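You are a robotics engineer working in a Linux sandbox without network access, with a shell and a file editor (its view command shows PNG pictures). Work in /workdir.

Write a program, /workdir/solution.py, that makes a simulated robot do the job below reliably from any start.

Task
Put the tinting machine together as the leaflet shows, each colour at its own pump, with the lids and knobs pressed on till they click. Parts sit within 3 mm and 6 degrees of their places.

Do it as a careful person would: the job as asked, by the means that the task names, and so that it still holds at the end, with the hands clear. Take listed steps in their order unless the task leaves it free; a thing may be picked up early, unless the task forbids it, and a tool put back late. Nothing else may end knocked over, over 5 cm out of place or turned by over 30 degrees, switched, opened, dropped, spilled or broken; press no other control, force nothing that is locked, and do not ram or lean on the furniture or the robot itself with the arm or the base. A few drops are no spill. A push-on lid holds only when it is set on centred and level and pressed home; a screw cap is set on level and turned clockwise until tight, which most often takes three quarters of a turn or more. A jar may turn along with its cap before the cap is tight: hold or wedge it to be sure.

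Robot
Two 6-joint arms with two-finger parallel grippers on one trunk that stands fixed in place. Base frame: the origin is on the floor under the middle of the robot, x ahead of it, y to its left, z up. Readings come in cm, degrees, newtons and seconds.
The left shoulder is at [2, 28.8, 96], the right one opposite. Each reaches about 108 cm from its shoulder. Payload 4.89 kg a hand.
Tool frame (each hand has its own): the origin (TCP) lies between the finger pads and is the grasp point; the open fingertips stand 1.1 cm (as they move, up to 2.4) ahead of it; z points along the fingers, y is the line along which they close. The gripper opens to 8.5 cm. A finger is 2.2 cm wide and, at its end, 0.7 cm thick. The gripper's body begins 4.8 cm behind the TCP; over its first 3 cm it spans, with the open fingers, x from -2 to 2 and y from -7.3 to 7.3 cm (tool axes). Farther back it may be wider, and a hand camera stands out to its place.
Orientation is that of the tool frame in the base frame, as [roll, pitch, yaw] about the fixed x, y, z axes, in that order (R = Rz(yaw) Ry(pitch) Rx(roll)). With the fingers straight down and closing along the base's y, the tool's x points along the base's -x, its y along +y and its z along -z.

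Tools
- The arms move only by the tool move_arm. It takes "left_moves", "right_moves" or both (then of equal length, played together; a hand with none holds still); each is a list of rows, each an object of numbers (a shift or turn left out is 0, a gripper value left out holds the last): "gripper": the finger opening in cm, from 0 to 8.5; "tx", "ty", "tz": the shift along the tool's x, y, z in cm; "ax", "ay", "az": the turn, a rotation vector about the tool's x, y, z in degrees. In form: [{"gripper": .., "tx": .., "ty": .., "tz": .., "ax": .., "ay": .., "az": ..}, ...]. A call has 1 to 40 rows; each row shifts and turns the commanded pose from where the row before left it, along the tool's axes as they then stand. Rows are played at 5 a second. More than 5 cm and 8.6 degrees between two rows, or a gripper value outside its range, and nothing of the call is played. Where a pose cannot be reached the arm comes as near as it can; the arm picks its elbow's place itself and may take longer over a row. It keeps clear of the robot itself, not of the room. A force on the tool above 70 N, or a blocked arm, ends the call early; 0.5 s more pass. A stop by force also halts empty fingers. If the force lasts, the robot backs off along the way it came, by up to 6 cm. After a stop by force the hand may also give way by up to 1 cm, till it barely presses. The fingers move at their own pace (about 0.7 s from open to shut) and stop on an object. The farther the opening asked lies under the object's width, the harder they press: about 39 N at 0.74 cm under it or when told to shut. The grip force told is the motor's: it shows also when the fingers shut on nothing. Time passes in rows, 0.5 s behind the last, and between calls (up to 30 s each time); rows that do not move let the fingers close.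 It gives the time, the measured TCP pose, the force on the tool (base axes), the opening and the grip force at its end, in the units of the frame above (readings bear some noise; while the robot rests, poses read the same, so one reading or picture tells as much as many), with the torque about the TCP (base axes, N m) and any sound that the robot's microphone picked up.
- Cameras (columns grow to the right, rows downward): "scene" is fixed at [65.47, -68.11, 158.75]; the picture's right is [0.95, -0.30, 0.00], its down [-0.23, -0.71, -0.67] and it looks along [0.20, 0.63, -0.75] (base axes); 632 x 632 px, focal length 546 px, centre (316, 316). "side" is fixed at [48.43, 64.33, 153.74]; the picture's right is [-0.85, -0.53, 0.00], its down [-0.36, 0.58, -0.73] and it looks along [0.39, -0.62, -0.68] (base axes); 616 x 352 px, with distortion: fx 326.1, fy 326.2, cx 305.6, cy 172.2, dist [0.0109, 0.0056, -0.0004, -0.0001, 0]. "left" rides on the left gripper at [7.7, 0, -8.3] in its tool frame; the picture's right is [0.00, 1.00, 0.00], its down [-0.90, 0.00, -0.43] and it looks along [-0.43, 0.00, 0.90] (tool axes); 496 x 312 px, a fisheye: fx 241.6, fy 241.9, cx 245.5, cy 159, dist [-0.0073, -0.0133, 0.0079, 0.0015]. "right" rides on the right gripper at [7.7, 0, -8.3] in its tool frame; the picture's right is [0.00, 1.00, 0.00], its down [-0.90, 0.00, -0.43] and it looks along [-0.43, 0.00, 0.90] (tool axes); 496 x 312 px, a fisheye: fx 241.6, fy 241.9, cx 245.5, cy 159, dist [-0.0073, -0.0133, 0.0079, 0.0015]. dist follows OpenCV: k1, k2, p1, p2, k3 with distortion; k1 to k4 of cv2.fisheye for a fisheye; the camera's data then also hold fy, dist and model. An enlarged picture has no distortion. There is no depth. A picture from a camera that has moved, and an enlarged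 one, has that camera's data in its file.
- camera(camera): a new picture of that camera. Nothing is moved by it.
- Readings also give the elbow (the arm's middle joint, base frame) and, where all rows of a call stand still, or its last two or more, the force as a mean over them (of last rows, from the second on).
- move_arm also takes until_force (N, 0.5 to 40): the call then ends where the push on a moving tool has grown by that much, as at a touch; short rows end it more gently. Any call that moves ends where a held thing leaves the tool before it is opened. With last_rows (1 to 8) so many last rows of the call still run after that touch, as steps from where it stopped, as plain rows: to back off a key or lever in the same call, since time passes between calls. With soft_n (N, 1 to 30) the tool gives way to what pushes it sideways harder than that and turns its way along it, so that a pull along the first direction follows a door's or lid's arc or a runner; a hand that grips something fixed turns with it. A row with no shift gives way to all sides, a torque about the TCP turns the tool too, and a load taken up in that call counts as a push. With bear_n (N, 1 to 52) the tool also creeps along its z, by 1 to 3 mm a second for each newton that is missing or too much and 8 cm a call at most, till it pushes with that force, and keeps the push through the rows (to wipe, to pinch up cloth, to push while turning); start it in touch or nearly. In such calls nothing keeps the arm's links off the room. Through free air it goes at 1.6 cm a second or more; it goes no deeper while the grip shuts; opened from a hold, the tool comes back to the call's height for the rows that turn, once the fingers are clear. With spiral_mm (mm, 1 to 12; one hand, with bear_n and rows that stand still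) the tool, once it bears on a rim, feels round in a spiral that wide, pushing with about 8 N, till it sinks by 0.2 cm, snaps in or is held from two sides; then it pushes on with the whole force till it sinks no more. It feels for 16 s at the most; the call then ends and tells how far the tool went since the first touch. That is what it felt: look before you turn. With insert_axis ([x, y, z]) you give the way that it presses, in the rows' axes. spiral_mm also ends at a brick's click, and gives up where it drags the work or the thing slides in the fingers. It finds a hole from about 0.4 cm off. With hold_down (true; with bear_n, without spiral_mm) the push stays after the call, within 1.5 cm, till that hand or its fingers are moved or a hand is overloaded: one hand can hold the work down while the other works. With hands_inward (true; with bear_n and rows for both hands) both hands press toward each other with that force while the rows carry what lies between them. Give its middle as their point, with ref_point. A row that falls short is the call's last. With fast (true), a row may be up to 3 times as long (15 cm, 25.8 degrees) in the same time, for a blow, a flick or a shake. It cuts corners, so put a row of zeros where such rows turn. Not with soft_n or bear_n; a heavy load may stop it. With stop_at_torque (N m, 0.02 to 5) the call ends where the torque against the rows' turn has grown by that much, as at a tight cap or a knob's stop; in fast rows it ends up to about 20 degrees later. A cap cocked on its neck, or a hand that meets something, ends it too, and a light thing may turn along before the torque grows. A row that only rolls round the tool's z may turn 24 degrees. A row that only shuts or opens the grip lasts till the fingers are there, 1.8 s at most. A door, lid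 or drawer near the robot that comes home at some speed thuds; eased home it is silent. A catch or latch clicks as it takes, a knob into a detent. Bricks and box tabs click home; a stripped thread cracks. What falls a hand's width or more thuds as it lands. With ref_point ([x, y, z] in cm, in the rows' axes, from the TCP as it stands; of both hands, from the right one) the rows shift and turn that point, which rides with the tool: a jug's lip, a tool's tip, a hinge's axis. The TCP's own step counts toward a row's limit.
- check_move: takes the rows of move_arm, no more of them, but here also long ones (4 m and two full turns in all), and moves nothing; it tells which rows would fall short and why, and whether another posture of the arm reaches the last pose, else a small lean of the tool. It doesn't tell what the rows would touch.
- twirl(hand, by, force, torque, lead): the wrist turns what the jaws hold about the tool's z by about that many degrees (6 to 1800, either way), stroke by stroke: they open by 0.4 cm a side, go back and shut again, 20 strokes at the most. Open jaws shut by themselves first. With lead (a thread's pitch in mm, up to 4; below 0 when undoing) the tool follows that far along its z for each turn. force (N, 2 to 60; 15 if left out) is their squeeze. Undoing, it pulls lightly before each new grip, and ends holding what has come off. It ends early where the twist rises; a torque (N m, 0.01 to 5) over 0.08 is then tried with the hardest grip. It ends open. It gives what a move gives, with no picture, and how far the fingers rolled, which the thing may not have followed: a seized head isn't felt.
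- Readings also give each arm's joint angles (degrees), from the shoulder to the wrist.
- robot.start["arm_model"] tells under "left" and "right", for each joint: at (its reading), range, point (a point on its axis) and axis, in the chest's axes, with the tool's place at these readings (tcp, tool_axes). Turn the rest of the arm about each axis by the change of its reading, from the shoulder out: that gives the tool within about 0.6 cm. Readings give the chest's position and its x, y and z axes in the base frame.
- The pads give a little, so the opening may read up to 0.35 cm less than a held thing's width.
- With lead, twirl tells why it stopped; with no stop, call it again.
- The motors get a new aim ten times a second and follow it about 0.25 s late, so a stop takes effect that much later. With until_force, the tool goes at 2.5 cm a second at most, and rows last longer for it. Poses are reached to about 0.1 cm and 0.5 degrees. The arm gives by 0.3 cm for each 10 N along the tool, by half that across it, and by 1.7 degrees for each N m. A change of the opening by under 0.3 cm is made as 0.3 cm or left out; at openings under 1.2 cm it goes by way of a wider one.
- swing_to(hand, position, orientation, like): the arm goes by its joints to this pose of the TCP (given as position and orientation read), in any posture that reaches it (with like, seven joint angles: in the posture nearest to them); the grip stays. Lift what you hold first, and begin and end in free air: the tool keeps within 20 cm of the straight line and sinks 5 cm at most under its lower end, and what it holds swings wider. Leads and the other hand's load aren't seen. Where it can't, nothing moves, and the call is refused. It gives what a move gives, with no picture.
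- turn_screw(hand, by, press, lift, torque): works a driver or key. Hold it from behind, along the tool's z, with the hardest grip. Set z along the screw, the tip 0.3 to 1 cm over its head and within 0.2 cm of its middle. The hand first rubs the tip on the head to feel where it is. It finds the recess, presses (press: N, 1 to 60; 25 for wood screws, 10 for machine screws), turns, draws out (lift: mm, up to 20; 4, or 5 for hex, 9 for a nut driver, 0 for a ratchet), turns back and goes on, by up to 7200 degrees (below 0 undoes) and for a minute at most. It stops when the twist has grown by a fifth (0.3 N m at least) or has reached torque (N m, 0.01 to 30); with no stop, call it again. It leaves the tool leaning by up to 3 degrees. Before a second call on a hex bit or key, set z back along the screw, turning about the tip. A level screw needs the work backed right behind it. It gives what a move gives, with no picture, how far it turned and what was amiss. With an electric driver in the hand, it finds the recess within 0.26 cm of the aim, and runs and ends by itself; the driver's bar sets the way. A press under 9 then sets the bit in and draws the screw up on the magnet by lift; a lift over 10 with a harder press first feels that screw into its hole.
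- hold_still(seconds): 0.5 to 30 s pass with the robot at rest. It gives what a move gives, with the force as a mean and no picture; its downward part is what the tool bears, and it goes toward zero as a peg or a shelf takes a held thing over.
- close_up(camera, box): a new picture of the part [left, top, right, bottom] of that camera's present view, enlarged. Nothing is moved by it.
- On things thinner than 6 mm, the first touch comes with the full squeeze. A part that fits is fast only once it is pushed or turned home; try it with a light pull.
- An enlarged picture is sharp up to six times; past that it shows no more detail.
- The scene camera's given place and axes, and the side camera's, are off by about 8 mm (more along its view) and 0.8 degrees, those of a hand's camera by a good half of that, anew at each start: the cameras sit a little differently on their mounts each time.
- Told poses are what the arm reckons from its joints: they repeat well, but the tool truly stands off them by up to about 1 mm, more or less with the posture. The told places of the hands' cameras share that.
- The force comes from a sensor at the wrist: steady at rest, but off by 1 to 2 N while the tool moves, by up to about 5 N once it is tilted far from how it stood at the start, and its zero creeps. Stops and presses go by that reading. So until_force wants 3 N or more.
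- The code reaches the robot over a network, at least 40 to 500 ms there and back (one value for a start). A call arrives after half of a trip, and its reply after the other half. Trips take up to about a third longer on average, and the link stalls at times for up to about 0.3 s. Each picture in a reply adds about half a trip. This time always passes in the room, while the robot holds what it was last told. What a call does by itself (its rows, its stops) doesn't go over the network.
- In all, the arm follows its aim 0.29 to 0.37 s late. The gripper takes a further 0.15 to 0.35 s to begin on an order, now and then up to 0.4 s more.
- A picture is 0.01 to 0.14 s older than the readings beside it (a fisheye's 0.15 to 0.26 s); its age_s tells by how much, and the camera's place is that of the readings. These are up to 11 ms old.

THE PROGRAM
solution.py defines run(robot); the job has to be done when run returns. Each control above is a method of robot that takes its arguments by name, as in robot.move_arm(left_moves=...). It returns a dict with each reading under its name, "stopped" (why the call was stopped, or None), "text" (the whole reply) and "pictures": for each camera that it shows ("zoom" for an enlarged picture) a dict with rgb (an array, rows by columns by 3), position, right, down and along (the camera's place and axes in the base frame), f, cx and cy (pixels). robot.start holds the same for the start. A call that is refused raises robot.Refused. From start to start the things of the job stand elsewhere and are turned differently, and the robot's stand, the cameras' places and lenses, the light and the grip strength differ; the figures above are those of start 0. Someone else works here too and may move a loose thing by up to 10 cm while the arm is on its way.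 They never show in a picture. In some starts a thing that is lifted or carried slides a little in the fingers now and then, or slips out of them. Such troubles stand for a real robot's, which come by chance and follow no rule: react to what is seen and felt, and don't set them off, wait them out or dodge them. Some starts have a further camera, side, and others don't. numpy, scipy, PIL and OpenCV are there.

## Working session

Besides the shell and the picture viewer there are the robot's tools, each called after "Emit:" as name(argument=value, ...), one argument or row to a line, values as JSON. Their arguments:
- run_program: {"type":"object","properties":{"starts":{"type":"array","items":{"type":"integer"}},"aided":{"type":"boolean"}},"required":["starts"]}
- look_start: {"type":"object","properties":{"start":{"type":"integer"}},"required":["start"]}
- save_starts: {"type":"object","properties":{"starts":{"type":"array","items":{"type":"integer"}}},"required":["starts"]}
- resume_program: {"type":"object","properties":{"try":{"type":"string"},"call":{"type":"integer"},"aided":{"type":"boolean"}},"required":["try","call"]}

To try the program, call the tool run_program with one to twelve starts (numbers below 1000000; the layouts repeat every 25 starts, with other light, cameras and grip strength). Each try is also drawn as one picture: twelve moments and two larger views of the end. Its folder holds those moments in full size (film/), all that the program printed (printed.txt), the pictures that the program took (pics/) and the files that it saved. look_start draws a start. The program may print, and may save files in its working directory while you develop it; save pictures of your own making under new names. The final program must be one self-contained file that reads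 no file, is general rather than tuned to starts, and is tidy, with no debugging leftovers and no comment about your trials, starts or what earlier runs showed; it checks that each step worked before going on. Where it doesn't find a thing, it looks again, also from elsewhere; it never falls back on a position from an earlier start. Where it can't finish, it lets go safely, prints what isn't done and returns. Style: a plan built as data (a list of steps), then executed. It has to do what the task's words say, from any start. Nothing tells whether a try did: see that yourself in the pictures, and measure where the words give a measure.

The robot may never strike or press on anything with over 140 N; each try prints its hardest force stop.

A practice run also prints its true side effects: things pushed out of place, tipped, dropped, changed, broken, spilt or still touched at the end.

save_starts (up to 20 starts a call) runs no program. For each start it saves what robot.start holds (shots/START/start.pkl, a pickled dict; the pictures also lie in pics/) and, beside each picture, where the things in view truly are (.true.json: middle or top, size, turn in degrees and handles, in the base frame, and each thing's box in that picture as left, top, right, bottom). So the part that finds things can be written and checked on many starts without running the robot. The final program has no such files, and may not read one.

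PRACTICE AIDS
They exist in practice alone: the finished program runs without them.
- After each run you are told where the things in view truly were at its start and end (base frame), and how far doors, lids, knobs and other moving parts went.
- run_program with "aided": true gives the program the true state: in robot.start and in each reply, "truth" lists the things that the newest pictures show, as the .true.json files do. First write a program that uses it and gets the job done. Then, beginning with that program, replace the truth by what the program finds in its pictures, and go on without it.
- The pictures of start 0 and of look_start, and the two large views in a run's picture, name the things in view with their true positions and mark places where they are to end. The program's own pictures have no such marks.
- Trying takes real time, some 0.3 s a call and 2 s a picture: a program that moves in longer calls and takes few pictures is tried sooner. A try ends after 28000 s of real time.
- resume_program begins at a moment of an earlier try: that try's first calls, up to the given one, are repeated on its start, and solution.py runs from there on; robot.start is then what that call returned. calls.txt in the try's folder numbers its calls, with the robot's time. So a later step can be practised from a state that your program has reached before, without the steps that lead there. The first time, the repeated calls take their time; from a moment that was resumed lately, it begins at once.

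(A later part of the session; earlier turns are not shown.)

```bash
cd /workdir; cat dev/p3_view.py dev/p4_arm.py
```

```text
# ------------------------------------------------------------------ pictures

def fingertip(width):
    """How far the fingertips stand ahead of the TCP at this opening."""
    return np.sqrt(32.6 - (width / 2 - 0.51) ** 2) - 3.21


def hand_solids(width):
    """Fingers, knuckles and palm in the tool frame, a little oversize: what blocks the hand's camera."""
    half, tip, solids = width / 2, fingertip(width), [box((-2.1, 2.1), (-4.2, 4.2), (-10, -4.7))]
    for sign in (-1, 1):
        solids.append(box((-1.2, 1.2), sorted([sign * (half + 0.02), sign * (half + 1.4)]), (tip - 4, tip + 0.15)))
        solids.append(box((-2, 2), sorted([sign * min(half, 1.5), sign * (half + 3.8)]), (-8, tip - 3.8)))
    return solids


def ramp(x, zero, one):
    return np.clip((x - zero) / (one - zero), 0, 1)


PAINTS = COLOURS + ("white", "grey", "black", "steel", "wood")


def paint_maps(rgb, white):
    """For each paint, how well each pixel fits it, from 0 to 1."""
    red, green, blue = np.moveaxis(rgb * (150 / white).astype(np.float32) + 8, -1, 0)
    redness, blueness, light = np.log(red / green), np.log(blue / green), np.maximum(np.maximum(red, green), blue)
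    warmth = redness - blueness
    neutral = ramp(warmth, 0.42, 0.26) * ramp(warmth, -0.45, -0.25)
    return dict(
        red=ramp(redness, 0.33, 0.55), yellow=ramp(redness + blueness, -0.22, -0.45), blue=ramp(warmth, -0.15, -0.4),
        white=neutral * ramp(light, 45, 80) * ramp(warmth, -0.35, -0.15), grey=neutral * ramp(warmth, 0.35, 0.1),
        black=np.maximum(neutral * ramp(light, 140, 75), ramp(light, 40, 25)), steel=neutral,
        wood=ramp(warmth, 0.2, 0.35) * ramp(redness, 0.55, 0.38) * ramp(blueness, -0.8, -0.55))


class Camera:
    """A hand's fisheye: where it sits on the tool, and how white looks to it."""
    NOMINAL = frame([7.7, 0, -8.3], axes_from([-0.431, 0, 0.902], [0, 1, 0]))

    def __init__(self):
        self.pose, self.white = self.NOMINAL, np.array([150.0, 145.0, 138.0])


class View:
    """An undistorted picture from a hand's camera."""

    def __init__(self, picture, tool, width, camera):
        self.rgb, self.tool, self.camera = picture["rgb"], tool, camera
        self.f, self.centre = picture["f"], np.array([picture["cx"], picture["cy"]]) - 0.5
        self.size = np.array(self.rgb.shape[1::-1])
        self.fingers, self.blurred = hand_solids(width), {}

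    @property
    def pose(self):
        return self.tool @ self.camera.pose

    def project(self, points):
        p = (points - self.pose[:3, 3]) @ self.pose[:3, :3]
        return self.centre + self.f * p[..., :2] / np.maximum(p[..., 2:], 0.1)

    def rays(self, pixels):
        p = (np.asarray(pixels, float) - self.centre) / self.f
        return np.concatenate([p, np.ones_like(p[..., :1])], -1) @ self.pose[:3, :3].T

    def shows(self, points, others=()):
        """Whether points lie in the picture, and behind neither the fingers nor the other things."""
        pixels, eye = self.project(points), self.pose[:3, 3]
        shown = np.all((pixels > 3) & (pixels < self.size - 4), -1)
        for solids, pose in [(self.fingers, self.tool)] + [([o.shape], o.pose) for o in others]:
            back = inverse(pose)
            for solid in solids:
                shown[shown] = ~solid.hides(apply(back, points[shown]), apply(back, eye))
        return shown

    def colours(self, pixels, level=0):
        """The picture's colours at pixels of any array shape; each level doubles the blur."""
        if level not in self.blurred:
            self.blurred[level] = cv2.GaussianBlur(self.rgb * np.uint16(256), (0, 0), 0.8 * 2 ** level)
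        flat = pixels.reshape(-1, 2).astype(np.float32)
        padded = np.resize(flat, (len(flat) // 1024 + 1, 1024, 2))
        values = cv2.remap(self.blurred[level], padded, None, cv2.INTER_LINEAR, borderMode=cv2.BORDER_REPLICATE)
        return values.reshape(-1, 3)[:len(flat)].reshape(pixels.shape[:-1] + (3,)) / np.float32(256)

    def paints(self, pixels):
        return paint_maps(self.colours(pixels), self.camera.white)

    def free(self, things):
        """A mask of the pixels that show neither the fingers nor these things."""
        mask = np.ones(self.rgb.shape[:2], np.float32)
        for solids, pose in [(self.fingers, self.tool)] + [(t.shape.solids, t.pose) for t in things]:
            for solid in solids:
                pixels = self.project(apply(pose, solid.corners())).clip(-2e4, 2e4)
                cv2.fillConvexPoly(mask, cv2.convexHull(np.round(pixels).astype(np.int32)), 0)
        return mask


@dataclass
class Match:
    """How the edges in a picture lie against those of a model."""
    points: np.ndarray    # in the base frame
    pull: np.ndarray      # unit direction across the edge and the line of sight
    offset: np.ndarray    # how far along it the picture's edge lies, in cm
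    weight: np.ndarray
    strong: np.ndarray
    noise: np.ndarray     # the uncertainty of the offset, in cm

    def normal_equations(self, *frames):
        """For a small shift and turn (radians) of the model in the axes of each of the frames."""
        jacobian = np.hstack([column @ about[:3, :3] for about in frames
                              for column in (self.pull, np.cross(self.points - about[:3, 3], self.pull))])
        weight = self.weight * np.where(self.strong, 1, 0.5) / self.noise ** 2 / np.sqrt(len(self.weight) + 20)
        return jacobian.T @ (jacobian * weight[:, None]), jacobian.T @ (weight * self.offset)


def match(view, shape, pose, reach, others=()):
    """Looks for each visible edge of the model within about `reach` cm of where it should be."""
    eye = view.pose[:3, 3]
    lines = shape.lines(apply(inverse(pose), eye))
    lines = lines[view.shows(apply(pose, lines.points + 0.03 * lines.out), others)]
    points, along, out = apply(pose, lines.points), lines.along @ pose[:3, :3].T, lines.out @ pose[:3, :3].T
    if len(points) < 8:
        return None
    pull = unit(np.cross(along, points - eye))
    pull *= np.where(np.sum(pull * out, 1) < 0, -1, 1)[:, None]
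    pixels = view.project(points)
    tangent = unit(view.project(points + 0.01 * along) - pixels)
    normal = tangent[:, ::-1] * [1, -1]
    scale = np.sum((view.project(points + 0.01 * pull) - pixels) * normal, 1) / 0.01
    normal, scale = normal * np.sign(scale)[:, None], np.abs(scale) + 1e-6
    sigma = max(reach * np.median(scale), 1.0)
    level = int(np.clip(np.floor(np.log2(max(sigma / 3, np.median(scale) / 45))), 0, 3))
    stride, count = 2 ** level, int(2.5 * sigma / 2 ** level) + 3
    steps = np.arange(-count, count + 1.0) * stride
    line = pixels[:, None] + steps[:, None] * normal[:, None]
    strips = [view.colours(line + k * stride * tangent[:, None], level) for k in (-1.5, 0, 1.5)]
    profile = sum(strips) / 3
    light = profile.mean(2)[:, 1:-1] + 30
    across = np.linalg.norm(profile[:, 2:] - profile[:, :-2], axis=2) / light
    askew = np.linalg.norm(strips[2] - strips[0], axis=2)[:, 2:-2] / light[:, 1:-1] / 1.5
    a, b, c = across[:, :-2], across[:, 1:-1], across[:, 2:]
    place = steps[2:-2] + stride * np.clip(0.5 * (a - c) / np.minimum(a - 2 * b + c, -1e-6), -0.5, 0.5)
    strength = np.where((b > a) & (b >= c), b * b / (b * b + 0.12 ** 2 + 4 * askew ** 2), 0)
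    for name in set(lines.paint) - {""}:
        rows = lines.paint == name
        strength[rows] *= 0.35 + 0.65 * view.paints(line[rows, :-4])[name]
    vote = strength * np.exp(-0.5 * (place / sigma) ** 2)
    sharp = vote ** 2
    return Match(points, pull, (sharp * place).sum(1) / (sharp.sum(1) + 1e-9) / scale, vote.max(1),
                 lines.strong, np.hypot(0.35 / scale, 0.15 * reach))


def nudged(pose, step):
    return pose @ frame(step[:3], turn(np.degrees(step[3:])))


def departure(pose, prior):
    offset = inverse(prior) @ pose
    return np.r_[offset[:3, 3], np.radians(turn_vector(offset[:3, :3]))]


def fit(shape, pose, views, reaches, spread, others=(), pivot=None):
    """Moves a model onto the pictures' edges. `spread` says how far it may go, in cm and degrees,
    along and about the axes of the pivot, which is the model's middle unless given."""
    prior = pivot = pose @ frame(shape.middle) if pivot is None else pivot
    offset, stiffness = inverse(pivot) @ pose, np.r_[spread[:3], np.radians(spread[3:])] ** -2.0
    for reach in reaches:
        matrix, pull = np.diag(stiffness), -stiffness * departure(pivot, prior)
        for found in filter(None, (match(view, shape, pivot @ offset, reach, others) for view in views)):
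            h, g = found.normal_equations(pivot)
            matrix, pull = matrix + h, pull + g
        pivot = nudged(pivot, np.linalg.solve(matrix, pull))
    return pivot @ offset


USUAL_SHARE = {"white": 0.5, "grey": 0.97}    # shade and sheen hide the rest of a paint


@dataclass
class Likeness:
    edges: float       # share of the model's outline that the pictures show
    paint: float       # share of its skin that has the right paint
    evidence: float    # length of edge explained, to tell rival poses apart

    @property
    def score(self):
        return self.edges * self.paint ** 2

    @property
    def merit(self):
        return self.evidence * self.paint ** 2


def likeness(shape, place, views, others=()):
    """How well the pictures bear out a model at this pose; each picture may be a little off."""
    edges, paints, evidence = [np.zeros(5)], {name: [[0.5]] for name in set(shape.paints) - {""}}, 0.0
    for view in views:
        pose = fit(shape, place, [view], [0.13], [0.03] * 3 + [0.01] * 3, others)
        found = match(view, shape, pose, 0.07, others)
        if found:
            edges.append(found.weight[found.strong])
            evidence += np.sum((found.weight - 0.2) * np.where(found.strong, 1, 0.4))
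            eye = apply(inverse(pose), view.pose[:3, 3])
            facing = np.sum(unit(eye - shape.skin) * shape.normals, 1) > 0.4
            facing &= ~shape.hides(shape.skin + 0.03 * shape.normals, eye)
            points = apply(pose, shape.skin)
            facing &= view.shows(points, others)
            for name, samples in paints.items():
                samples.append(view.paints(view.project(points[facing & (shape.paints == name)]))[name])
    shares = [min(np.concatenate(samples).mean() / USUAL_SHARE.get(name, 0.7), 1) for name, samples in paints.items()]
    return Likeness(np.concatenate(edges).mean(), np.prod(shares) ** (1 / len(shares)), evidence)

# ------------------------------------------------------------------ arms

class Chain:
    """Closed-form kinematics of one arm, with lengths from the robot's own model."""

    def __init__(self, start, side):
        model, used = start["arm_model"][side], [0, 1, 3, 4, 5, 6]
        point, axis = np.array(model["point"])[used], np.array(model["axis"])[used]
        self.limits = np.array(model["range"])[used] + [5, -5]
        self.limits[2, 0] += 5
        self.limits[4] = 25, 155
        self.base = point[0] + start["chest position"]
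        self.mirror = np.array([1.0, np.sign(axis[0, 2]), 1.0])
        self.upper, self.fore = (np.linalg.norm(np.cross(point[k + 1] - point[k], axis[1])) for k in (1, 2))
        self.offsets = np.abs((point[1:5] - point[0]) @ axis[1])
        self.wrist = abs((point[5] - point[4]) @ axis[4])
        self.tool = np.linalg.norm(np.cross(np.array(model["tcp"]) - point[4], axis[4]))

    def _links(self, q):
        q = np.radians(np.moveaxis(q, -1, 0))[..., None]
        out = heading(np.degrees(q[0, ..., 0]))
        across = np.cross(UP, out)

        def way(a):
            return out * np.sin(a) + UP * np.cos(a)

        pitch = q[1] + q[2] - q[3] + np.pi / 2
        elbow = self.upper * way(q[1])
        wrist = elbow + self.fore * way(q[1] + q[2])
        z = np.cos(q[4]) * across + np.sin(q[4]) * way(pitch + np.pi / 2)
        x = -way(pitch) * np.cos(q[5]) - np.cross(z, way(pitch)) * np.sin(q[5])
        return across, elbow, wrist, way(pitch), x, z

    def pose(self, q):
        across, _, wrist, link, x, z = self._links(q)
        tcp = wrist + self.offsets[3] * across + self.wrist * link + self.tool * z
        return frame(self.base + tcp * self.mirror, axes_from(z * self.mirror, x * self.mirror))

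    def balls(self, q):
        """Centres and radii of balls that fill the forearm and the wrist."""
        across, elbow, wrist, link, _, z = self._links(q)
        second = wrist + self.offsets[3] * across
        third = second + self.wrist * link
        centres = [elbow + t * (wrist - elbow) for t in np.linspace(0.1, 1, 9)]
        centres += [wrist + t * across for t in (-2, 3, 8)] + [second + t * link for t in (-2, 1.5, 5)]
        centres += [third + t * z for t in (-2.5, 1, 4.5, 8, 11.5)]
        return self.base + np.stack(centres, -2) * self.mirror, np.array([5.0] * 15 + [4.4] * 5)

    def joints(self, pose):
        """Joint angles for poses, and whether they lie well inside the arm's ranges."""
        x, z = pose[..., :3, 0] * self.mirror, pose[..., :3, 2] * self.mirror
        centre = (pose[..., :3, 3] - self.base) * self.mirror - self.tool * z
        span = np.maximum(np.hypot(centre[..., 0], centre[..., 1]), self.offsets[3])
        q0 = np.arctan2(centre[..., 1], centre[..., 0]) - np.arcsin(self.offsets[3] / span)
        out = heading(np.degrees(q0))
        q4 = np.arccos(np.clip(np.sum(z * np.cross(UP, out), -1), -1, 1))
        pitch = np.arctan2(np.sum(z * out, -1), z[..., 2]) % (2 * np.pi) - np.pi / 2
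        link = out * np.sin(pitch)[..., None] + UP * np.cos(pitch)[..., None]
        wrist = centre - self.wrist * link
        r, h = np.sum(wrist * out, -1), wrist[..., 2]
        bend = (r * r + h * h - self.upper ** 2 - self.fore ** 2) / (2 * self.upper * self.fore)
        q2 = np.arccos(np.clip(bend, -1, 1))
        q1 = np.arctan2(r, h) - np.arctan2(self.fore * np.sin(q2), self.upper + self.fore * np.cos(q2))
        q5 = np.arctan2(-np.sum(x * np.cross(z, link), -1), -np.sum(x * link, -1))
        q = np.degrees(np.stack([q0, q1, q2, q1 + q2 + np.pi / 2 - pitch, q4, q5], -1))
        return q, np.all((q > self.limits[:, 0]) & (q < self.limits[:, 1]), -1)

    def strain(self, q):
        """A cost for joint angles near the ends of their ranges; a stretched elbow counts most."""
        margin = np.maximum(np.minimum(q - self.limits[:, 0], self.limits[:, 1] - q), 0)
        return 4 * np.exp(-margin / [4, 4, 9, 4, 4, 6]).sum(-1) + (q[..., 5] / 150) ** 2

    def sweep(self, a, b):
        """Poses from a (left out) to b with the joints turning evenly, one row apart."""
        qa, qb = self.joints(a)[0], self.joints(b)[0]
        for count in itertools.count(1):
            poses = self.pose(np.linspace(qa, qb, count + 1))
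            steps = inverse(poses[:-1]) @ poses[1:]
            if (np.linalg.norm(steps[:, :3, 3], axis=1).max() < 4.5 and np.abs(qb - qa).max() < 12 * count
                    and np.linalg.norm(turn_vector(steps[:, :3, :3]), axis=1).max() < 8):
                poses[-1] = b
                return poses[1:]



@functools.cache
def hand_points(width):
    """Points over the gripper's surface in the tool frame, and how far each should stay from things."""
    half, tip = width / 2, fingertip(width)
    finger = [(half, tip), (half, tip - 3.8), (half + 1.35, tip - 3.8), (half + 0.8, tip)]
    knuckle = [(half + 1.35, tip - 3.8), (min(half + 0.2, 3), tip - 4.4), (2, -10), (4.4, -10), (6.3 + width / 8, -7),
               (half + 3.1, tip - 4.6)]
    sides = [frame(axes=turn(UP * a)) for a in (90, -90)]
    groups = ([Prism(finger, 1.1, "", side) for side in sides],
              [Prism(knuckle, 1.9, "", side) for side in sides]
              + [box((-2, 2), (-3.8, 3.8), (-8, -4.8)), box((-5.3, 3.8), (-2.6, 2.6), (-12, -8)),
                 box((3.8, 9.4), (-2.4, 2.4), (-11.4, -8))])
    fingers, body = (np.concatenate([np.r_[s.vertices, s.points[::skip], s.skin(spacing)[0]] for s in solids])
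                     for solids, skip, spacing in zip(groups, (1, 2), (0.8, 1.8)))
    return np.r_[fingers, body], np.r_[np.full(len(fingers), 0.1), np.full(len(body), 0.6)]


PLAY = 1.6    # how much wider than a part the fingers open


class Hand:
    """Drives one arm and takes pictures with its camera."""

    def __init__(self, robot, side):
        self.robot, self.side = robot, side
        self.chain, self.camera = Chain(robot.start, side), Camera()
        self.holding = self.held = self.held_width = None
        self.sounds = []
        self.note(robot.start)

    def note(self, reply):
        axes = Rotation.from_euler("xyz", reply[self.side + "_orientation"], degrees=True).as_matrix()
        self.pose = frame(reply[self.side + "_position"], axes)
        self.width = min(reply[self.side + "_gripper_width"], 8.5)
        self.force = np.array(reply[self.side + "_contact_force"])
        self.stopped = reply.get("stopped")
        self.sounds += [str(reply["heard"])] if reply.get("heard") else []
        if self.holding:
            self.holding.pose = self.pose @ self.held

    def play(self, poses, grip=None, rest=2, **options):
        """Goes through the poses, which lie one row apart. Returns whether it got to the end."""
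        path = np.concatenate([self.pose[None], poses])
        rows = [dict(zip(("tx", "ty", "tz", "ax", "ay", "az"), np.r_[step[:3, 3], turn_vector(step[:3, :3])].tolist()))
                for step in inverse(path[:-1]) @ path[1:]] + [{} for _ in range(rest)]
        if grip is not None:
            rows[0]["gripper"] = float(np.clip(grip, 0, 8.5))
        for first in range(0, len(rows), 40):
            self.note(self.robot.move_arm(**{self.side + "_moves": rows[first:first + 40]}, **options))
            if self.stopped:
                return False
        return True

    def slide(self, goal, step=2.0, **options):
        """Goes straight to a pose, by so many cm a row."""
        distance, angle = gap(self.pose, goal)
        return self.play(straight(self.pose, goal, int(max(distance / step, angle / 5)) + 1), **options)

    def settle(self, goal):
        """Takes out what is left of the way to a pose close by."""
        for _ in range(3):
            distance, angle = gap(self.pose, goal)
            if distance < 0.055 and angle < 0.6:
                return
            self.slide(goal, 1.0)

    def feel(self, goal, force, step=0.15):
        """Goes straight to a pose until something is in the way. Returns whether it got there."""
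        arrived = self.slide(goal, step, until_force=force)
        if self.lost():
            raise Trouble("the part slipped out")
        return arrived

    def grip(self, width):
        self.play(np.empty((0, 4, 4)), grip=width, rest=1)

    def take(self, part, width):
        """Shuts the fingers on a part, which centres it between them."""
        self.grip(max(width - 1, 0))
        if not -0.4 < self.width - width < 0.35:
            self.grip(width + PLAY)
            raise Trouble("the fingers missed the part")
        pose = inverse(self.pose) @ part.pose
        grip = pose[:3, 3] + pose[:3, 2] * np.dot(np.array([0, 0, 1.5]) - pose[:3, 3], pose[:3, 2])
        axes = axes_from(pose[:3, 2] * [1, 0, 1], pose[:3, 0])
        self.held = frame(grip * [1, 0, 1] - axes @ apply(inverse(pose), grip), axes)
        self.holding, self.held_width = part, self.width

    def let_go(self):
        self.holding = None
        self.grip(self.held_width + PLAY)

    def lost(self):
        return bool(self.holding) and self.width < self.held_width - 0.45

    def tool_for(self, goal, tool):
        """The pose nearest to `tool` that has the held part's axis and foot as in `goal`."""
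        now = tool @ self.held
        swing = turn(unit(np.cross(now[:3, 2], goal[:3, 2])) * angle_between(now[:3, 2], goal[:3, 2]))
        return frame(goal[:3, 3], swing @ now[:3, :3]) @ inverse(self.held)

    def picture(self, target, half_angle):
        """An enlarged picture about a point."""
        x, y, z = apply(inverse(self.pose @ self.camera.pose), target)
        lens = self.robot.start["pictures"][self.side]
        size, half = np.array(lens["rgb"].shape[1::-1]), lens["f"] * np.radians(half_angle) * np.array([1, 0.75])
        middle = np.array([lens["cx"], lens["cy"]]) + lens["f"] * np.arctan2(np.hypot(x, y), z) * unit([x, y])
        middle = np.clip(middle, half / 2, size - half / 2)
        corners = np.r_[np.maximum(middle - half, 0), np.minimum(middle + half, size)].astype(int).tolist()
        reply = self.robot.close_up(camera=self.side, box=corners)
        return View(reply["pictures"]["zoom"], self.pose, self.width, self.camera)

    def viewpoints(self, eye, target, azimuth, lean):
        """Poses within reach that have the camera near a place and the target in clear view, best first."""
        back, swing, more = (grid.ravel() for grid in np.meshgrid(
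            np.arange(0, 40, 1.5), np.arange(-60, 61, 15), np.arange(-10, 36, 5)))
        axes = leaning(azimuth + swing, lean + more)
        eyes = eye + back[:, None] * unit((self.chain.base - eye) * [1, 1, 0])
        poses = frame(eyes - axes @ self.camera.pose[:3, 3], axes)
        aside = angle_between(target - eyes, axes @ [-0.17, 0, 1])
        cost = back + 0.06 * np.abs(swing) + 0.15 * np.abs(more) + 0.4 * np.maximum(aside - 12, 0)
        order = np.argsort(cost)
        return poses[order[self.chain.joints(poses)[1][order]]]
```

```bash
cd /workdir; cat dev/p5_find.py dev/p6_bench.py
```

```text
# ------------------------------------------------------------------ finding things

@dataclass(eq=False)
class Thing:
    shape: Shape
    kind: Kind = None
    colour: str = ""
    pose: np.ndarray = None    # None while its place is not known
    last: np.ndarray = None    # where it was before that
    doubt: bool = False        # it needs a close look before it is gripped
    station: float = None      # where on the machine it is mounted
    clicked: bool = False
    done: bool = False         # it has been seen in its seat

    @property
    def middle(self):
        return apply(self.pose, self.shape.middle)

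    def forget(self):
        if self.pose is not None:
            self.last, self.pose = self.pose, None

    def distance(self, points):
        return self.shape.distance(apply(inverse(self.pose), points))


class Volume:
    """What several pictures say about each cell of a block of space: its paints, and level edges through it."""
    FINE = 3

    def __init__(self, views, low, high, cell, known=()):
        self.low, self.cell = np.array(low, float), cell
        nx, ny, nz = np.ceil((np.array(high) - low) / cell).astype(int)
        self.names = [*PAINTS, "cos", "sin"]
        sums = np.zeros((nz, nx, ny, len(self.names) + 1), np.float32)
        for view in views:
            corner, layers = self.ground_map(view, known)
            eye = view.pose[:3, 3]
            for k in range(nz):
                scale = (eye[2] - low[2]) / max(eye[2] - low[2] - k * cell, 1.0)
                x, y = (eye[:2] + (self.low[:2] - eye[:2]) * scale - corner) / cell
                sums[k] += cv2.warpAffine(layers, np.array([[scale, 0, y], [0, scale, x]]), (ny, nx),
                                          flags=cv2.INTER_LINEAR | cv2.WARP_INVERSE_MAP)
        seen = sums[..., -1]
        self.layers = {name: sums[..., k] / (seen + 0.05) for k, name in enumerate(self.names)}
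        for name in self.names[:-2]:
            self.layers[name] = np.exp(self.layers[name]) * np.minimum(seen, 1)

    def ground_map(self, view, known):
        """The picture laid out on the block's floor, as weighted layers, and the place of its first cell."""
        eye, fine = view.pose[:3, 3], self.cell / self.FINE
        rays = view.rays(view.size * np.array([[0, 0], [0, 1], [1, 0], [1, 1]]))
        spots = eye[:2] + rays[:, :2] * ((eye[2] - self.low[2]) / np.maximum(-rays[:, 2:], 0.6))
        corner, counts = spots.min(0), np.ceil(np.ptp(spots, axis=0) / self.cell).astype(int)
        origin = np.r_[corner - fine * (self.FINE - 1) / 2, self.low[2]]
        lens = np.array([[view.f, 0, view.centre[0]], [0, view.f, view.centre[1]], [0, 0, 1]])
        to_pixels = lens @ view.pose[:3, :3].T @ np.c_[[0, fine, 0], [fine, 0, 0], origin - eye]
        rgb, free = (cv2.warpPerspective(image, to_pixels, tuple(counts[::-1] * self.FINE),
                                         flags=cv2.INTER_LINEAR | cv2.WARP_INVERSE_MAP)
                     for image in (cv2.GaussianBlur(np.float32(view.rgb), (0, 0), 0.8), view.free(known)))
        gx, gy = np.gradient(rgb, axis=(0, 1)) / (rgb.mean(2, keepdims=True) + 30)
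        xx, yy, xy = (gx * gx).sum(2), (gy * gy).sum(2), (gx * gy).sum(2)
        edges = [cv2.GaussianBlur(e / (xx + yy + 0.06 ** 2), (0, 0), 1.2) for e in (xx - yy, 2 * xy)]
        paints = paint_maps(rgb, view.camera.white)
        layers = [np.log(0.1 + 0.9 * paints[name]) for name in PAINTS] + edges + [free]
        layers = np.stack([layer * (free > 0.99) for layer in layers], -1).astype(np.float32)
        return corner, layers.reshape(counts[0], self.FINE, counts[1], self.FINE, -1).mean((1, 3))

    def template(self, shape, axes):
        """Terms (layer, points, weights) whose sum tells how well the shape, so turned, fits at a place."""
        points, normals = shape.skin @ axes.T, shape.normals @ axes.T
        halo = points + normals * np.where(normals[:, 2:] > 0.7, 4, 2) * self.cell
        inside = normals[:, 2] > -0.7
        around = inside & (shape.distance(halo @ axes) > 1.5 * self.cell)
        terms = []
        for name in set(shape.paints[inside]) - {""}:
            for places, chosen, sign in ((points, inside, 1), (halo, around, -1)):
                places = places[chosen & (shape.paints == name)]
                terms.append((name, places, np.full(len(places), sign / chosen.sum())))
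        lines = shape.lines(axes.T @ [0.5, 0.3, 60])
        lines = lines[lines.strong & (np.abs(lines.along @ axes[2]) < 0.7)]
        x, y = unit((lines.along @ axes.T)[:, :2]).T
        return terms + [(name, lines.points @ axes.T, weights / len(x))
                        for name, weights in (("cos", y * y - x * x), ("sin", -2 * x * y))]

    def search(self, shape, turns, floors, count, least=-np.inf):
        """The best poses of a shape that rests, in one of these turns, on one of the lowest levels."""
        found = []
        for axes in turns:
            corners = shape.corners @ axes.T
            origin = np.r_[(axes @ shape.middle)[:2], corners[:, 2].min()]
            score = np.zeros((floors,) + self.layers["cos"].shape[1:], np.float32)
            for name, points, weights in self.template(shape, axes):
                cells = np.round((points - origin) / self.cell).astype(int)[:, [2, 0, 1]]
                for at, weight in zip(cells, weights):
                    low, high = np.maximum(-at, 0), np.minimum(self.layers[name].shape - at, score.shape)
                    if np.all(high > low):
                        score[tuple(map(slice, low, high))] += (
                            np.float32(weight) * self.layers[name][tuple(map(slice, low + at, high + at))])
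            best = score.max(0)
            peaks = np.argwhere(best == cv2.dilate(best, np.ones((7, 7))))
            for i, j in peaks[np.argsort(-best[tuple(peaks.T)])[:count]]:
                place = self.low + self.cell * np.array([i, j, score[:, i, j].argmax()])
                found.append((best[i, j], frame(place - origin, axes)))
        kept = []
        for score, pose in sorted(found, key=lambda row: -row[0]):
            if len(kept) < count and score > least and all(np.linalg.norm(apply(pose, shape.middle) - apply(p, shape.middle)) > 4 * self.cell
                                         or angle_between(pose[:3, 2], p[:3, 2]) > 50 for _, p in kept):
                kept.append((score, pose))
        return kept


def calibrate(cameras, machine, views):
    """Finds the cameras' true places on the hands together with the machine's pose, and how white looks to them."""
    prior = machine.pose
    stiffness = np.r_[3, 3, 2, np.radians([0.25, 0.6, 10]), [0.5, 0.5, 0.8, *np.radians([0.6] * 3)] * 2] ** -2.0
    for reach in (0.8, 0.6, 0.6, 0.5, 0.4, 0.3, 0.3, 0.2, 0.2, 0.15, 0.1, 0.07, 0.05, 0.05):
        matrix = np.diag(stiffness)
        pull = stiffness * np.concatenate(
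            [-departure(machine.pose, prior)] + [departure(camera.pose, Camera.NOMINAL) for camera in cameras])
        for view in views:
            found, block = match(view, machine.shape, machine.pose, reach), 6 + 6 * cameras.index(view.camera)
            if found:
                h, g = found.normal_equations(machine.pose, view.pose)
                rows = np.r_[:6, block:block + 6]
                matrix[np.ix_(rows, rows)] += h
                pull[rows] += g
        steps = np.linalg.solve(matrix, pull).reshape(3, 6)
        machine.pose = nudged(machine.pose, steps[0])
        for camera, step in zip(cameras, steps[1:]):
            camera.pose = nudged(camera.pose, -step)
    deck = apply(machine.pose, [(x, y, DECK + 0.1) for x in (-12.8, -4.5, 4.5, 12.8) for y in (-1.5, 0, 1.5, 3, 4.5)])
    for camera in cameras:
        camera.white = np.median(np.concatenate([view.colours(view.project(deck[view.shows(deck, [machine])]), 1)
                                                 for view in views if view.camera is camera]), 0)


def views_of(pose, shape, views, others):
    """The few views that show most of a thing, largest."""
    points = apply(pose, shape.corners[::5])
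    shares = [view.shows(points, others).mean() for view in views]
    sizes = [share ** 3 * view.f / np.linalg.norm(view.pose[:3, 3] - pose[:3, 3]) for share, view in zip(shares, views)]
    return [views[k] for k in np.argsort(sizes)[::-1][:4] if shares[k] > 0.4]


# ------------------------------------------------------------------ the bench

WORK_AREA = np.array([[45, -40, 74], [110, 40, 98]])    # where the machine is looked for
TALLEST = 12.5                                           # no loose thing stands higher than this
CLOTH = 0.5                                              # thickness of the drop cloth
LIKELY = 0.32                                            # the least score at which a part counts as seen
COARSE, FINE = (0.5, 0.4, 0.3, 0.2, 0.15, 0.1, 0.07), (0.25, 0.15, 0.1, 0.07)    # reaches for fitting
LOOSE, LEVEL = (1, 1, 1, 12, 12, 12), (1, 1, 0.01, 0.01, 0.01, 12)               # spreads for fitting
SURE, ENOUGH, TRACED = 0.42, 18, 0.3
HELD = (0.3, 0.04, 0.5, 1, 6, 10)
ON_DECK = TRAY_THICKNESS + DECK + 1.2
PARTS_AREA = np.array([[-17, -56], [29, 54]])
CLEAR_AREA = (36, 75)                                    # ahead of and beside the tray's middle; beyond is clutter


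class Bench:
    """What is known of the things on the bench, and ways for the hands among them."""

    def __init__(self):
        self.machine, self.tray = Thing(machine_shape(("",) * 3)), Thing(tray_shape())
        self.parts = [Thing(kind.make(colour), kind, colour) for kind in KINDS for colour in kind.colours]
        self.colours = self.table = None
        self.floor = WORK_AREA[1, 2]    # the hands stay above this height

    @property
    def tops(self):
        """No loose thing reaches above this height."""
        return self.floor if self.table is None else self.table + TALLEST

    def things(self, *leave_out):
        return [t for t in [self.machine, self.tray] + self.parts if t.pose is not None and t not in leave_out]

    def near(self, point, distance, *leave_out):
        return [t for t in self.things(*leave_out) if np.linalg.norm(t.middle - point) < t.shape.radius + distance]

    def read_colours(self, views):
        """The colour of each station, from the dot beside its pump."""
        votes = np.zeros((3, 3))
        dots = apply(self.machine.pose, [dot_place(x) + 0.1 * UP for x in STATIONS])
        for view in views:
            votes += view.shows(dots, [self.machine])[:, None] * np.transpose(
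                [view.paints(view.project(dots))[colour] for colour in COLOURS])
        order = max(itertools.permutations(range(3)), key=lambda order: votes[range(3), order].sum())
        self.colours = [COLOURS[k] for k in order]
        self.machine.shape = machine_shape(self.colours)

    def find_tray(self, views):
        foot, shape = self.machine.pose[:3, 3], self.tray.shape
        volume = Volume(views, foot - [26, 62, TRAY_THICKNESS], foot + [26, 62, 2.2], 0.45, [self.machine])
        turns = turn(np.outer([a + b for a in np.arange(-6, 6.1, 1.5) for b in (0, 180)], UP))
        poses = [fit(shape, pose, views, COARSE, [1, 1, 0.25, 0.01, 0.01, 2], [self.machine])
                 for _, pose in volume.search(shape, turns, 1, 3)]
        self.tray.pose = max(poses, key=lambda pose: likeness(shape, pose, views, [self.machine]).evidence)
        self.table = self.tray.pose[2, 3] - TRAY_THICKNESS

    def ground(self, point):
        """The heights that a thing here may stand on."""
        over = min(TRAY_HALF - np.abs(apply(inverse(self.tray.pose), point))[:2])
        on_deck = np.all(np.abs(apply(inverse(self.machine.pose), point))[:2] < DECK_HALF)
        return ([self.tray.pose[2, 3]] * int(over > -1) + [self.table, self.table + CLOTH] * int(over < 1)
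                + [self.machine.pose[2, 3] + DECK] * int(on_deck))

    def refine(self, shape, pose, views, others):
        """The pose near this one that fits the pictures best, and its likeness. A level pose is preferred."""
        pose = fit(shape, pose, views, FINE, LOOSE, others)
        options = [(pose, 1.0)]
        if abs(pose[2, 2]) > 0.93:
            axes = axes_from(UP * np.sign(pose[2, 2]), pose[:3, 0])
            middle = apply(pose, shape.middle)
            for height in self.ground(middle):
                place = np.r_[middle[:2], height + shape.height / 2]
                if abs(place[2] - middle[2]) < 0.7:
                    options.append((fit(shape, frame(place - axes @ shape.middle, axes), views, FINE, LEVEL, others), 1.1))
        judged = [(pose, likeness(shape, pose, views, others), bonus) for pose, bonus in options]
        pose, like, bonus = max(judged, key=lambda row: row[1].evidence * row[2])
        like.evidence *= bonus
        return pose, like

    def sightings(self, shape, guesses, views):
        """Poses near these guesses at which the pictures show a shape, the most likely first."""
        found = []
        for pose in guesses:
            near = self.near(pose[:3, 3], 12, self.tray)
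            seen_in = views_of(pose, shape, views, near)
            pose = fit(shape, pose, seen_in, COARSE[:4], (1, 1, 1, 25, 25, 25), near)
            if likeness(shape, pose, seen_in[:2], near).score > LIKELY / 2:
                found.append(self.refine(shape, pose, seen_in, near))
        return sorted((row for row in found if row[1].score > LIKELY and row[1].merit > ENOUGH),
                      key=lambda row: -row[1].merit)

    def find_parts(self, views, low, high, rise=TRAY_THICKNESS):
        """Looks between two corners for the parts whose place is not known, resting up to `rise` over the table."""
        close = max(high - low) < 20
        least = 0.12 if close else 0.22
        for kind in (CANISTER, LID, PADDLE, PLUNGER, KNOB):
            missing = [part for part in self.parts if part.kind is kind and part.pose is None]
            if missing:
                volume = Volume(views, [*low, self.table], [*high, self.table + rise + 11.6], 0.4, self.things(self.tray))
            for colour in {part.colour: 0 for part in missing}:
                wanted = [part for part in missing if part.colour == colour]
                shape = wanted[0].shape
                guesses = [part.last for part in wanted if part.last is not None] + [
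                    pose for turns in kind.turns
                    for _, pose in volume.search(shape, turns, round(rise / 0.4) + 1, 2 + 2 * len(wanted), least)]
                for pose, like in self.sightings(shape, guesses, views):
                    if wanted and self.vacant(kind, shape, pose):
                        part = wanted.pop()
                        part.pose = pose
                        middle = np.linalg.norm(part.middle[:2] - (low + high) / 2) < 5
                        part.doubt = not (close and middle or like.score > SURE and self.stands_on_tray(part))

    def vacant(self, kind, shape, pose):
        """Whether a part could be here, given the things that are known."""
        skin, middle = apply(pose, shape.skin), apply(pose, shape.middle)
        sunk = np.any([skin[:, 2] < self.table - 0.3] + [t.distance(skin) < -0.3 for t in self.things(self.tray)], 0)
        return sunk.mean() < 0.1 and all(np.linalg.norm(middle - t.middle) > 2 for t in self.things() if t.kind is kind)

    def stands_on_tray(self, part):
        foot = apply(inverse(self.tray.pose), part.shape.corners[part.shape.corners[:, 2] < 0.2] @ part.pose[:3, :3].T
                     + part.pose[:3, 3])
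        return part.pose[2, 2] > 0.9999 and np.all(np.abs(foot) < [*TRAY_HALF, 0.25])

    def forget_absent(self, views):
        """Forgets the places of the loose parts that these pictures should show and do not."""
        for part in self.things(self.machine, self.tray):
            others = self.near(part.middle, 12, part, self.tray)
            seen_in = views_of(part.pose, part.shape, views, others)
            if part.station is None and len(seen_in) > 1:
                if self.refine(part.shape, part.pose, seen_in, others)[1].score < LIKELY:
                    part.forget()

    def mounted(self, name, station):
        return next((part for part in self.parts if part.kind.name == name and part.station == station), None)

    def move_machine(self, pose):
        """Takes a new place and heading for the machine, and for what is mounted on it."""
        pose = frame([*pose[:2, 3], self.machine.pose[2, 3]], axes_from(self.machine.pose[:3, 2], pose[:3, 0]))
        change = pose @ inverse(self.machine.pose)
        for thing in self.things(self.tray):
            if thing is self.machine or thing.station is not None:
                thing.pose = change @ thing.pose

    def room(self, points, *leave_out):
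        """How far points are from the nearest thing or the table, up to 3 cm."""
        flat = np.ascontiguousarray(points.reshape(-1, 3).T)
        room = flat[2] - self.floor
        if self.tray.pose is not None:
            x, y, _ = flat - self.tray.pose[:3, 3:]
            room = np.min([room - CLOTH * (x > 0), CLEAR_AREA[0] - x, CLEAR_AREA[1] - np.abs(y)], 0)
        for thing in self.things(*leave_out):
            corners = apply(thing.pose, thing.shape.corners)[..., None]
            near = np.all((flat > corners.min(0) - 3) & (flat < corners.max(0) + 3), 0)
            if near.any():
                room[near] = np.minimum(room[near], thing.distance(flat[:, near].T))
        return np.minimum(room, 3).reshape(points.shape[:-1])

    def slack(self, hand, poses, width, *leave_out):
        """How much room the gripper and the arm have to spare at each pose; below zero where they lack it."""
        points, margins = hand_points(round(width, 1))
        joints, reached = hand.chain.joints(poses)
        centres, radii = hand.chain.balls(joints)
        arm = self.room(centres - radii[:, None] * UP, *leave_out).min(-1) - 1
        for thing in self.things(self.tray, *leave_out):
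            near = np.linalg.norm(centres - thing.middle, axis=-1).min(-1) < thing.shape.radius + 8
            if near.any():
                arm[near] = np.minimum(arm[near], (thing.distance(centres[near]) - radii - 0.5).min(-1))
        return np.where(reached, np.minimum(arm, (self.room(apply(poses, points), *leave_out) - margins).min(-1)), -9)

    def way(self, hand, goal, width):
        """Poses that lead from where the hand is to the goal, well clear of everything.
        If it can, the hand crosses the bench high enough to miss even a thing that has been moved."""
        load = apply(hand.held, hand.holding.shape.skin) if hand.holding else np.zeros((1, 3))
        hull = np.r_[hand_points(round(width, 1))[0][::4], load]

        def raised(pose, height):
            inward = unit((hand.chain.base - pose[:3, 3]) * [1, 1, 0])
            options = np.array([shifted(pose, (height - pose[2, 3]) * UP + back * inward) for back in range(30)])
            return options[np.argmax(hand.chain.joints(options)[1])]

        def clearances(poses):
            spare = np.minimum(*(self.slack(hand, poses, w, hand.holding) for w in (hand.width, width)))
            spare = np.minimum(spare, self.room(apply(poses, load), hand.holding).min(-1) - 0.3)
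            return np.where(hand.chain.joints(poses)[1], spare, 9), apply(poses, hull)[..., 2].min(-1)

        ends, options = np.array([hand.pose, goal]), []
        end_slack, end_height = clearances(ends)
        for lift in (None, 0, 3, 6, 10, 15, 22):
            tops = [] if lift is None else [raised(end, ends[:, 2, 3].max() + lift) for end in ends]
            poses = np.concatenate([hand.chain.sweep(a, b) for a, b in itertools.pairwise([hand.pose, *tops, goal])])
            dense = np.concatenate([straight(a, b, 4) for a, b in itertools.pairwise([hand.pose, *poses])])
            (slack, height), away = clearances(dense), dense[:, :3, 3] - ends[:, None, :3, 3]
            ample = np.minimum((end_slack[:, None] - 0.3 + 0.2 * np.linalg.norm(away, axis=2)).min(0), 1.5)
            high = np.minimum((end_height[:, None] + 2 * np.linalg.norm(away[..., :2], axis=2) - 6).min(0), self.tops)
            spare = min(np.min(slack - ample), max(np.min(height - high), -0.1))
            if spare >= 0:
                return poses
            if np.all(slack > np.minimum(ample, 0) - 0.2):
                options.append((spare, poses))
        if not options:
            raise Trouble("no clear way for the hand")
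        return max(options, key=lambda row: row[0])[1]
```

```bash
cd /workdir; cat dev/p7_plan.py
```

```text
# ------------------------------------------------------------------ choosing grasps

HOVER = 6.0     # how far behind a grasp the hand stops to look
ABOVE = 3.0     # how high over its place a held part is looked at
GOOD = 4.0      # a move that costs less than this is taken at once
REGRASP = 5.0   # the cost of setting a part down and gripping it anew
SPINS = frame(axes=turn(np.outer(np.arange(0, 360, 10), UP)))


def backed(pose, distance):
    return shifted(pose, -distance * pose[..., :3, 2])


@dataclass
class Grasps:
    poses: np.ndarray     # of the tool, in the part's frame
    widths: np.ndarray
    costs: np.ndarray


@functools.cache
def grasps(kind):
    """The grasps that hold a part well and do not leave the camera looking down its axis."""
    shape, rows = kind.make(kind.colours[0]), []
    for width, low, best, high in kind.grips:
        stretch, tip = np.outer(np.linspace(low, high, 80), UP), fingertip(width)
        points, margins = hand_points(round(width + PLAY, 1))
        for lean, aside, depth in itertools.product(
                [*range(-160, -69, 10), *range(-10, 161, 10)], (-0.5, 0, 0.5),
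                (-0.15, 0, 0.15, 0.3, 0.45, 0.6, 0.8, 1.0, 1.3, 1.7)):
            axes = leaning(0, lean)
            pose = frame(best * UP - axes @ [aside, 0, tip - depth], axes)
            x, _, z = apply(inverse(pose), stretch).T
            contact = (high - low) * np.mean(ramp(np.minimum(1.1 - np.abs(x), tip - z), 0, 0.45))
            if contact > 0.25 and np.all(shape.distance(apply(SPINS[:9:4] @ pose, points)) > 1.5 * margins):
                rows.append((pose, width, 1.2 * max(min(high - low, 1.8) / contact - 1, 0) + 0.5 * abs(aside)))
    return Grasps(*map(np.array, zip(*rows)))


def tightness(ground, others, tight):
    """The cost of coming this near to the ground and to other things."""
    cost = 1.5 * np.exp(-ground / 0.25) + 2.5 * np.exp(-others / 0.5)
    return np.where(np.minimum(ground, others) < -tight, np.inf, cost)


class Site:
    """The ways in which one hand can take or leave a part at one pose, with each of some grasps."""

    def __init__(self, bench, hand, part, pose, holds, rise=2.0, care=1.0, tight=0.0):
        self.bench, self.hand, self.part, self.rise, self.tight = bench, hand, part, rise, tight
        self.pose, self.widths = pose, holds.widths
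        self.tools = frame(pose[:3, 3], axes_from(pose[:3, 2], UP + [0.01, 0, 0])) @ SPINS @ holds.poses[:, None]
        self.posture, self.rough = np.full((2,) + self.tools.shape[:2], np.inf)
        lean = angle_between(self.tools[..., :3, 2], -UP)
        chosen = lean < 95
        tools = self.tools[chosen]
        joints, reached = hand.chain.joints(np.stack([tools, shifted(tools, rise * UP)]))
        self.posture[chosen] = np.where(reached.all(0), care * (lean[chosen] / 38) ** 2 + (tools[:, 2, 1] / 0.35) ** 2
                                        + hand.chain.strain(joints).max(0), np.inf)
        chosen = self.posture < self.posture.min(1, keepdims=True) + 2
        shut = holds.widths[np.nonzero(chosen)[0]]
        corners = [np.c_[np.full_like(width, x), y * (width / 2 + out), fingertip(width)]
                   for x in (-1.1, 1.1) for y in (-1, 1) for width, out in ((shut + PLAY, 0.8), (shut, 0))]
        tips = apply(self.tools[chosen], np.stack(corners, 1))
        others = bench.room(tips, part, bench.tray).min(-1) - 0.1
        ground = np.minimum(others, bench.tray.distance(tips).min(-1) - 0.1)
        self.rough[chosen] = self.posture[chosen] + tightness(ground, others, tight)
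        self.bound = self.rough.min(1)
        self.known = {}

    def best(self, k):
        """The cost and the tool's pose of the best way with grasp k."""
        if k in self.known:
            return self.known[k]
        order = np.argsort(np.where(np.isfinite(self.rough[k]), self.rough[k], self.posture[k] + 99))
        bench, shut, wide, best = self.bench, self.widths[k], self.widths[k] + PLAY, (np.inf, None)
        for spins in np.split(order[np.isfinite(self.posture[k, order])], [3, 10]):
            if len(spins) and best[0] >= self.rough[k, spins[0]] + 0.5:
                tools = self.tools[k, spins]
                stops = np.stack([tools, backed(tools, 2), backed(tools, HOVER), shifted(tools, self.rise * UP)])
                ground = np.minimum(*(bench.slack(self.hand, tools, width, self.part) for width in (wide, shut)))
                others = bench.slack(self.hand, stops, wide, self.part, bench.tray).min(0)
                costs = self.posture[k, spins] + tightness(ground, others, self.tight)
                best = min(best, (costs.min(), tools[costs.argmin()]), key=lambda row: row[0])
        self.known[k] = best
        return best


@dataclass
class Move:
    """Taking a part with one hand and leaving it elsewhere."""
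    cost: float = np.inf
    hand: Hand = None
    part: Thing = None
    width: float = None
    pick: np.ndarray = None    # the tool's pose where it takes the part
    drop: np.ndarray = None    # and where it leaves it
    goal: np.ndarray = None    # the part's pose there
    station: float = None      # None if it is only set down


def cheapest(moves):
    return min(moves, key=lambda move: move.cost, default=Move())


def join(source, target, limit):
    """The best move between two sites of one hand, if one costs less than the limit."""
    holds = grasps(source.part.kind)
    bounds, move = holds.costs + source.bound + target.bound, Move()
    for tried, k in enumerate(np.argsort(bounds)):
        if bounds[k] + 0.05 * tried >= min(move.cost - 0.2, limit):
            break
        first, pick = source.best(k)
        second, drop = target.best(k) if np.isfinite(first) else (np.inf, None)
        cost = holds.costs[k] + first + second
        if cost < min(move.cost, limit):
            move = Move(cost, source.hand, source.part, holds.widths[k], pick, drop, target.pose)
    return move


class Planner:
    def __init__(self, bench, hands):
        self.bench, self.hands = bench, hands

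    def site(self, hand, part, pose, **options):
        return Site(self.bench, hand, part, pose, grasps(part.kind), **options)

    def rest_poses(self, part, hand):
        """Poses in which a part can be set down, on the freest spots within a hand's easy reach."""
        bench, shape = self.bench, part.shape
        grid = np.r_[np.mgrid[-6:6.1:1.5, -35:35.1:1.25, 0:1].reshape(3, -1).T,
                     [(x, y, -TRAY_THICKNESS) for x in (-3, 0, 3) for y in (-48, 48)]]
        spots = apply(bench.tray.pose, grid)
        free = np.min([thing.distance(spots + 2 * UP) for thing in bench.things(part, bench.tray)]
                      + [np.linalg.norm(grid - [0, y, 0], axis=1) - 1 for y in SOCKETS], 0)
        merit = np.minimum(free, 7) + grid[:, 2] - 0.05 * np.abs(grid[:, 0]) - 0.5 * np.maximum(
            np.linalg.norm((spots - hand.chain.base)[:, :2], axis=1) - 82, 0)
        for _ in range(2):
            spot = spots[np.argmax(merit)]
            merit[np.linalg.norm(spots - spot, axis=1) < 9] = -np.inf
            for tilt in part.kind.rests:
                for axes in attitudes(tilt, 8 if tilt else 1, (45,)):
                    pose = frame(spot - np.r_[(axes @ shape.middle)[:2], (shape.corners @ axes[2]).min()], axes)
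                    if bench.room(apply(pose, shape.skin) + UP, part).min() > 0.45:
                        yield pose

    def leave(self, hand, poses, rise=2.0):
        """The best of some poses to leave the held part at, and the tool's pose for that."""
        hold = Grasps(inverse(hand.held)[None], np.array([hand.width]), np.zeros(1))
        options = [(*Site(self.bench, hand, hand.holding, pose, hold, rise, tight=0.35).best(0), pose) for pose in poses]
        cost, tool, pose = min(options, key=lambda row: row[0], default=(np.inf, None, None))
        if np.isinf(cost):
            raise Trouble("it sits badly in the hand")
        return pose, tool

    def pressing(self, hand, part):
        """A pose of the tool that has the lower edge of its fingertips across the middle of a part's top."""
        height, opening = part.kind.press
        axes = leaning(0, np.arange(10, 51, 10))
        holds = Grasps(frame(height * UP - axes @ [1.1, 0, fingertip(opening)], axes), np.full(5, opening), np.zeros(5))
        site = Site(self.bench, hand, part, part.pose, holds)
        return min(map(site.best, range(5)), key=lambda row: row[0])

    def next_move(self, wanted):
        """The best way to get one of the pairs (part, station) mounted, or a step toward that."""
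        @functools.cache
        def source(hand, part):
            return self.site(hand, part, part.pose)

        @functools.cache
        def seat(hand, part, station):
            return self.site(hand, part, part.kind.seat_pose(self.bench.machine.pose, station),
                             rise=part.kind.entry + ABOVE, care=1.5)

        best = Move()
        for (part, station), hand in sorted(itertools.product(wanted, self.hands), key=lambda row: (
                np.linalg.norm(row[0][0].middle - row[1].chain.base))):
            if best.cost > GOOD and source(hand, part).bound.min() < best.cost:
                move = join(source(hand, part), seat(hand, part, station), best.cost)
                move.station = station
                best = cheapest([best, move])
        for (part, station), near in itertools.product(dict(wanted).items(), self.hands):
            for pose in self.rest_poses(part, near):
                limit = best.cost - REGRASP - 4
                if limit > 2:
                    rests = [self.site(hand, part, pose) for hand in self.hands]
                    first = cheapest(join(source(rest.hand, part), rest, limit) for rest in rests)
                    if first.part:
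                        first.cost += REGRASP + cheapest(
                            join(rest, seat(rest.hand, part, station), limit + 4 - first.cost) for rest in rests).cost
                        best = cheapest([best, first])
        if not best.part:
            raise Trouble("no way to grip it")
        return best
```

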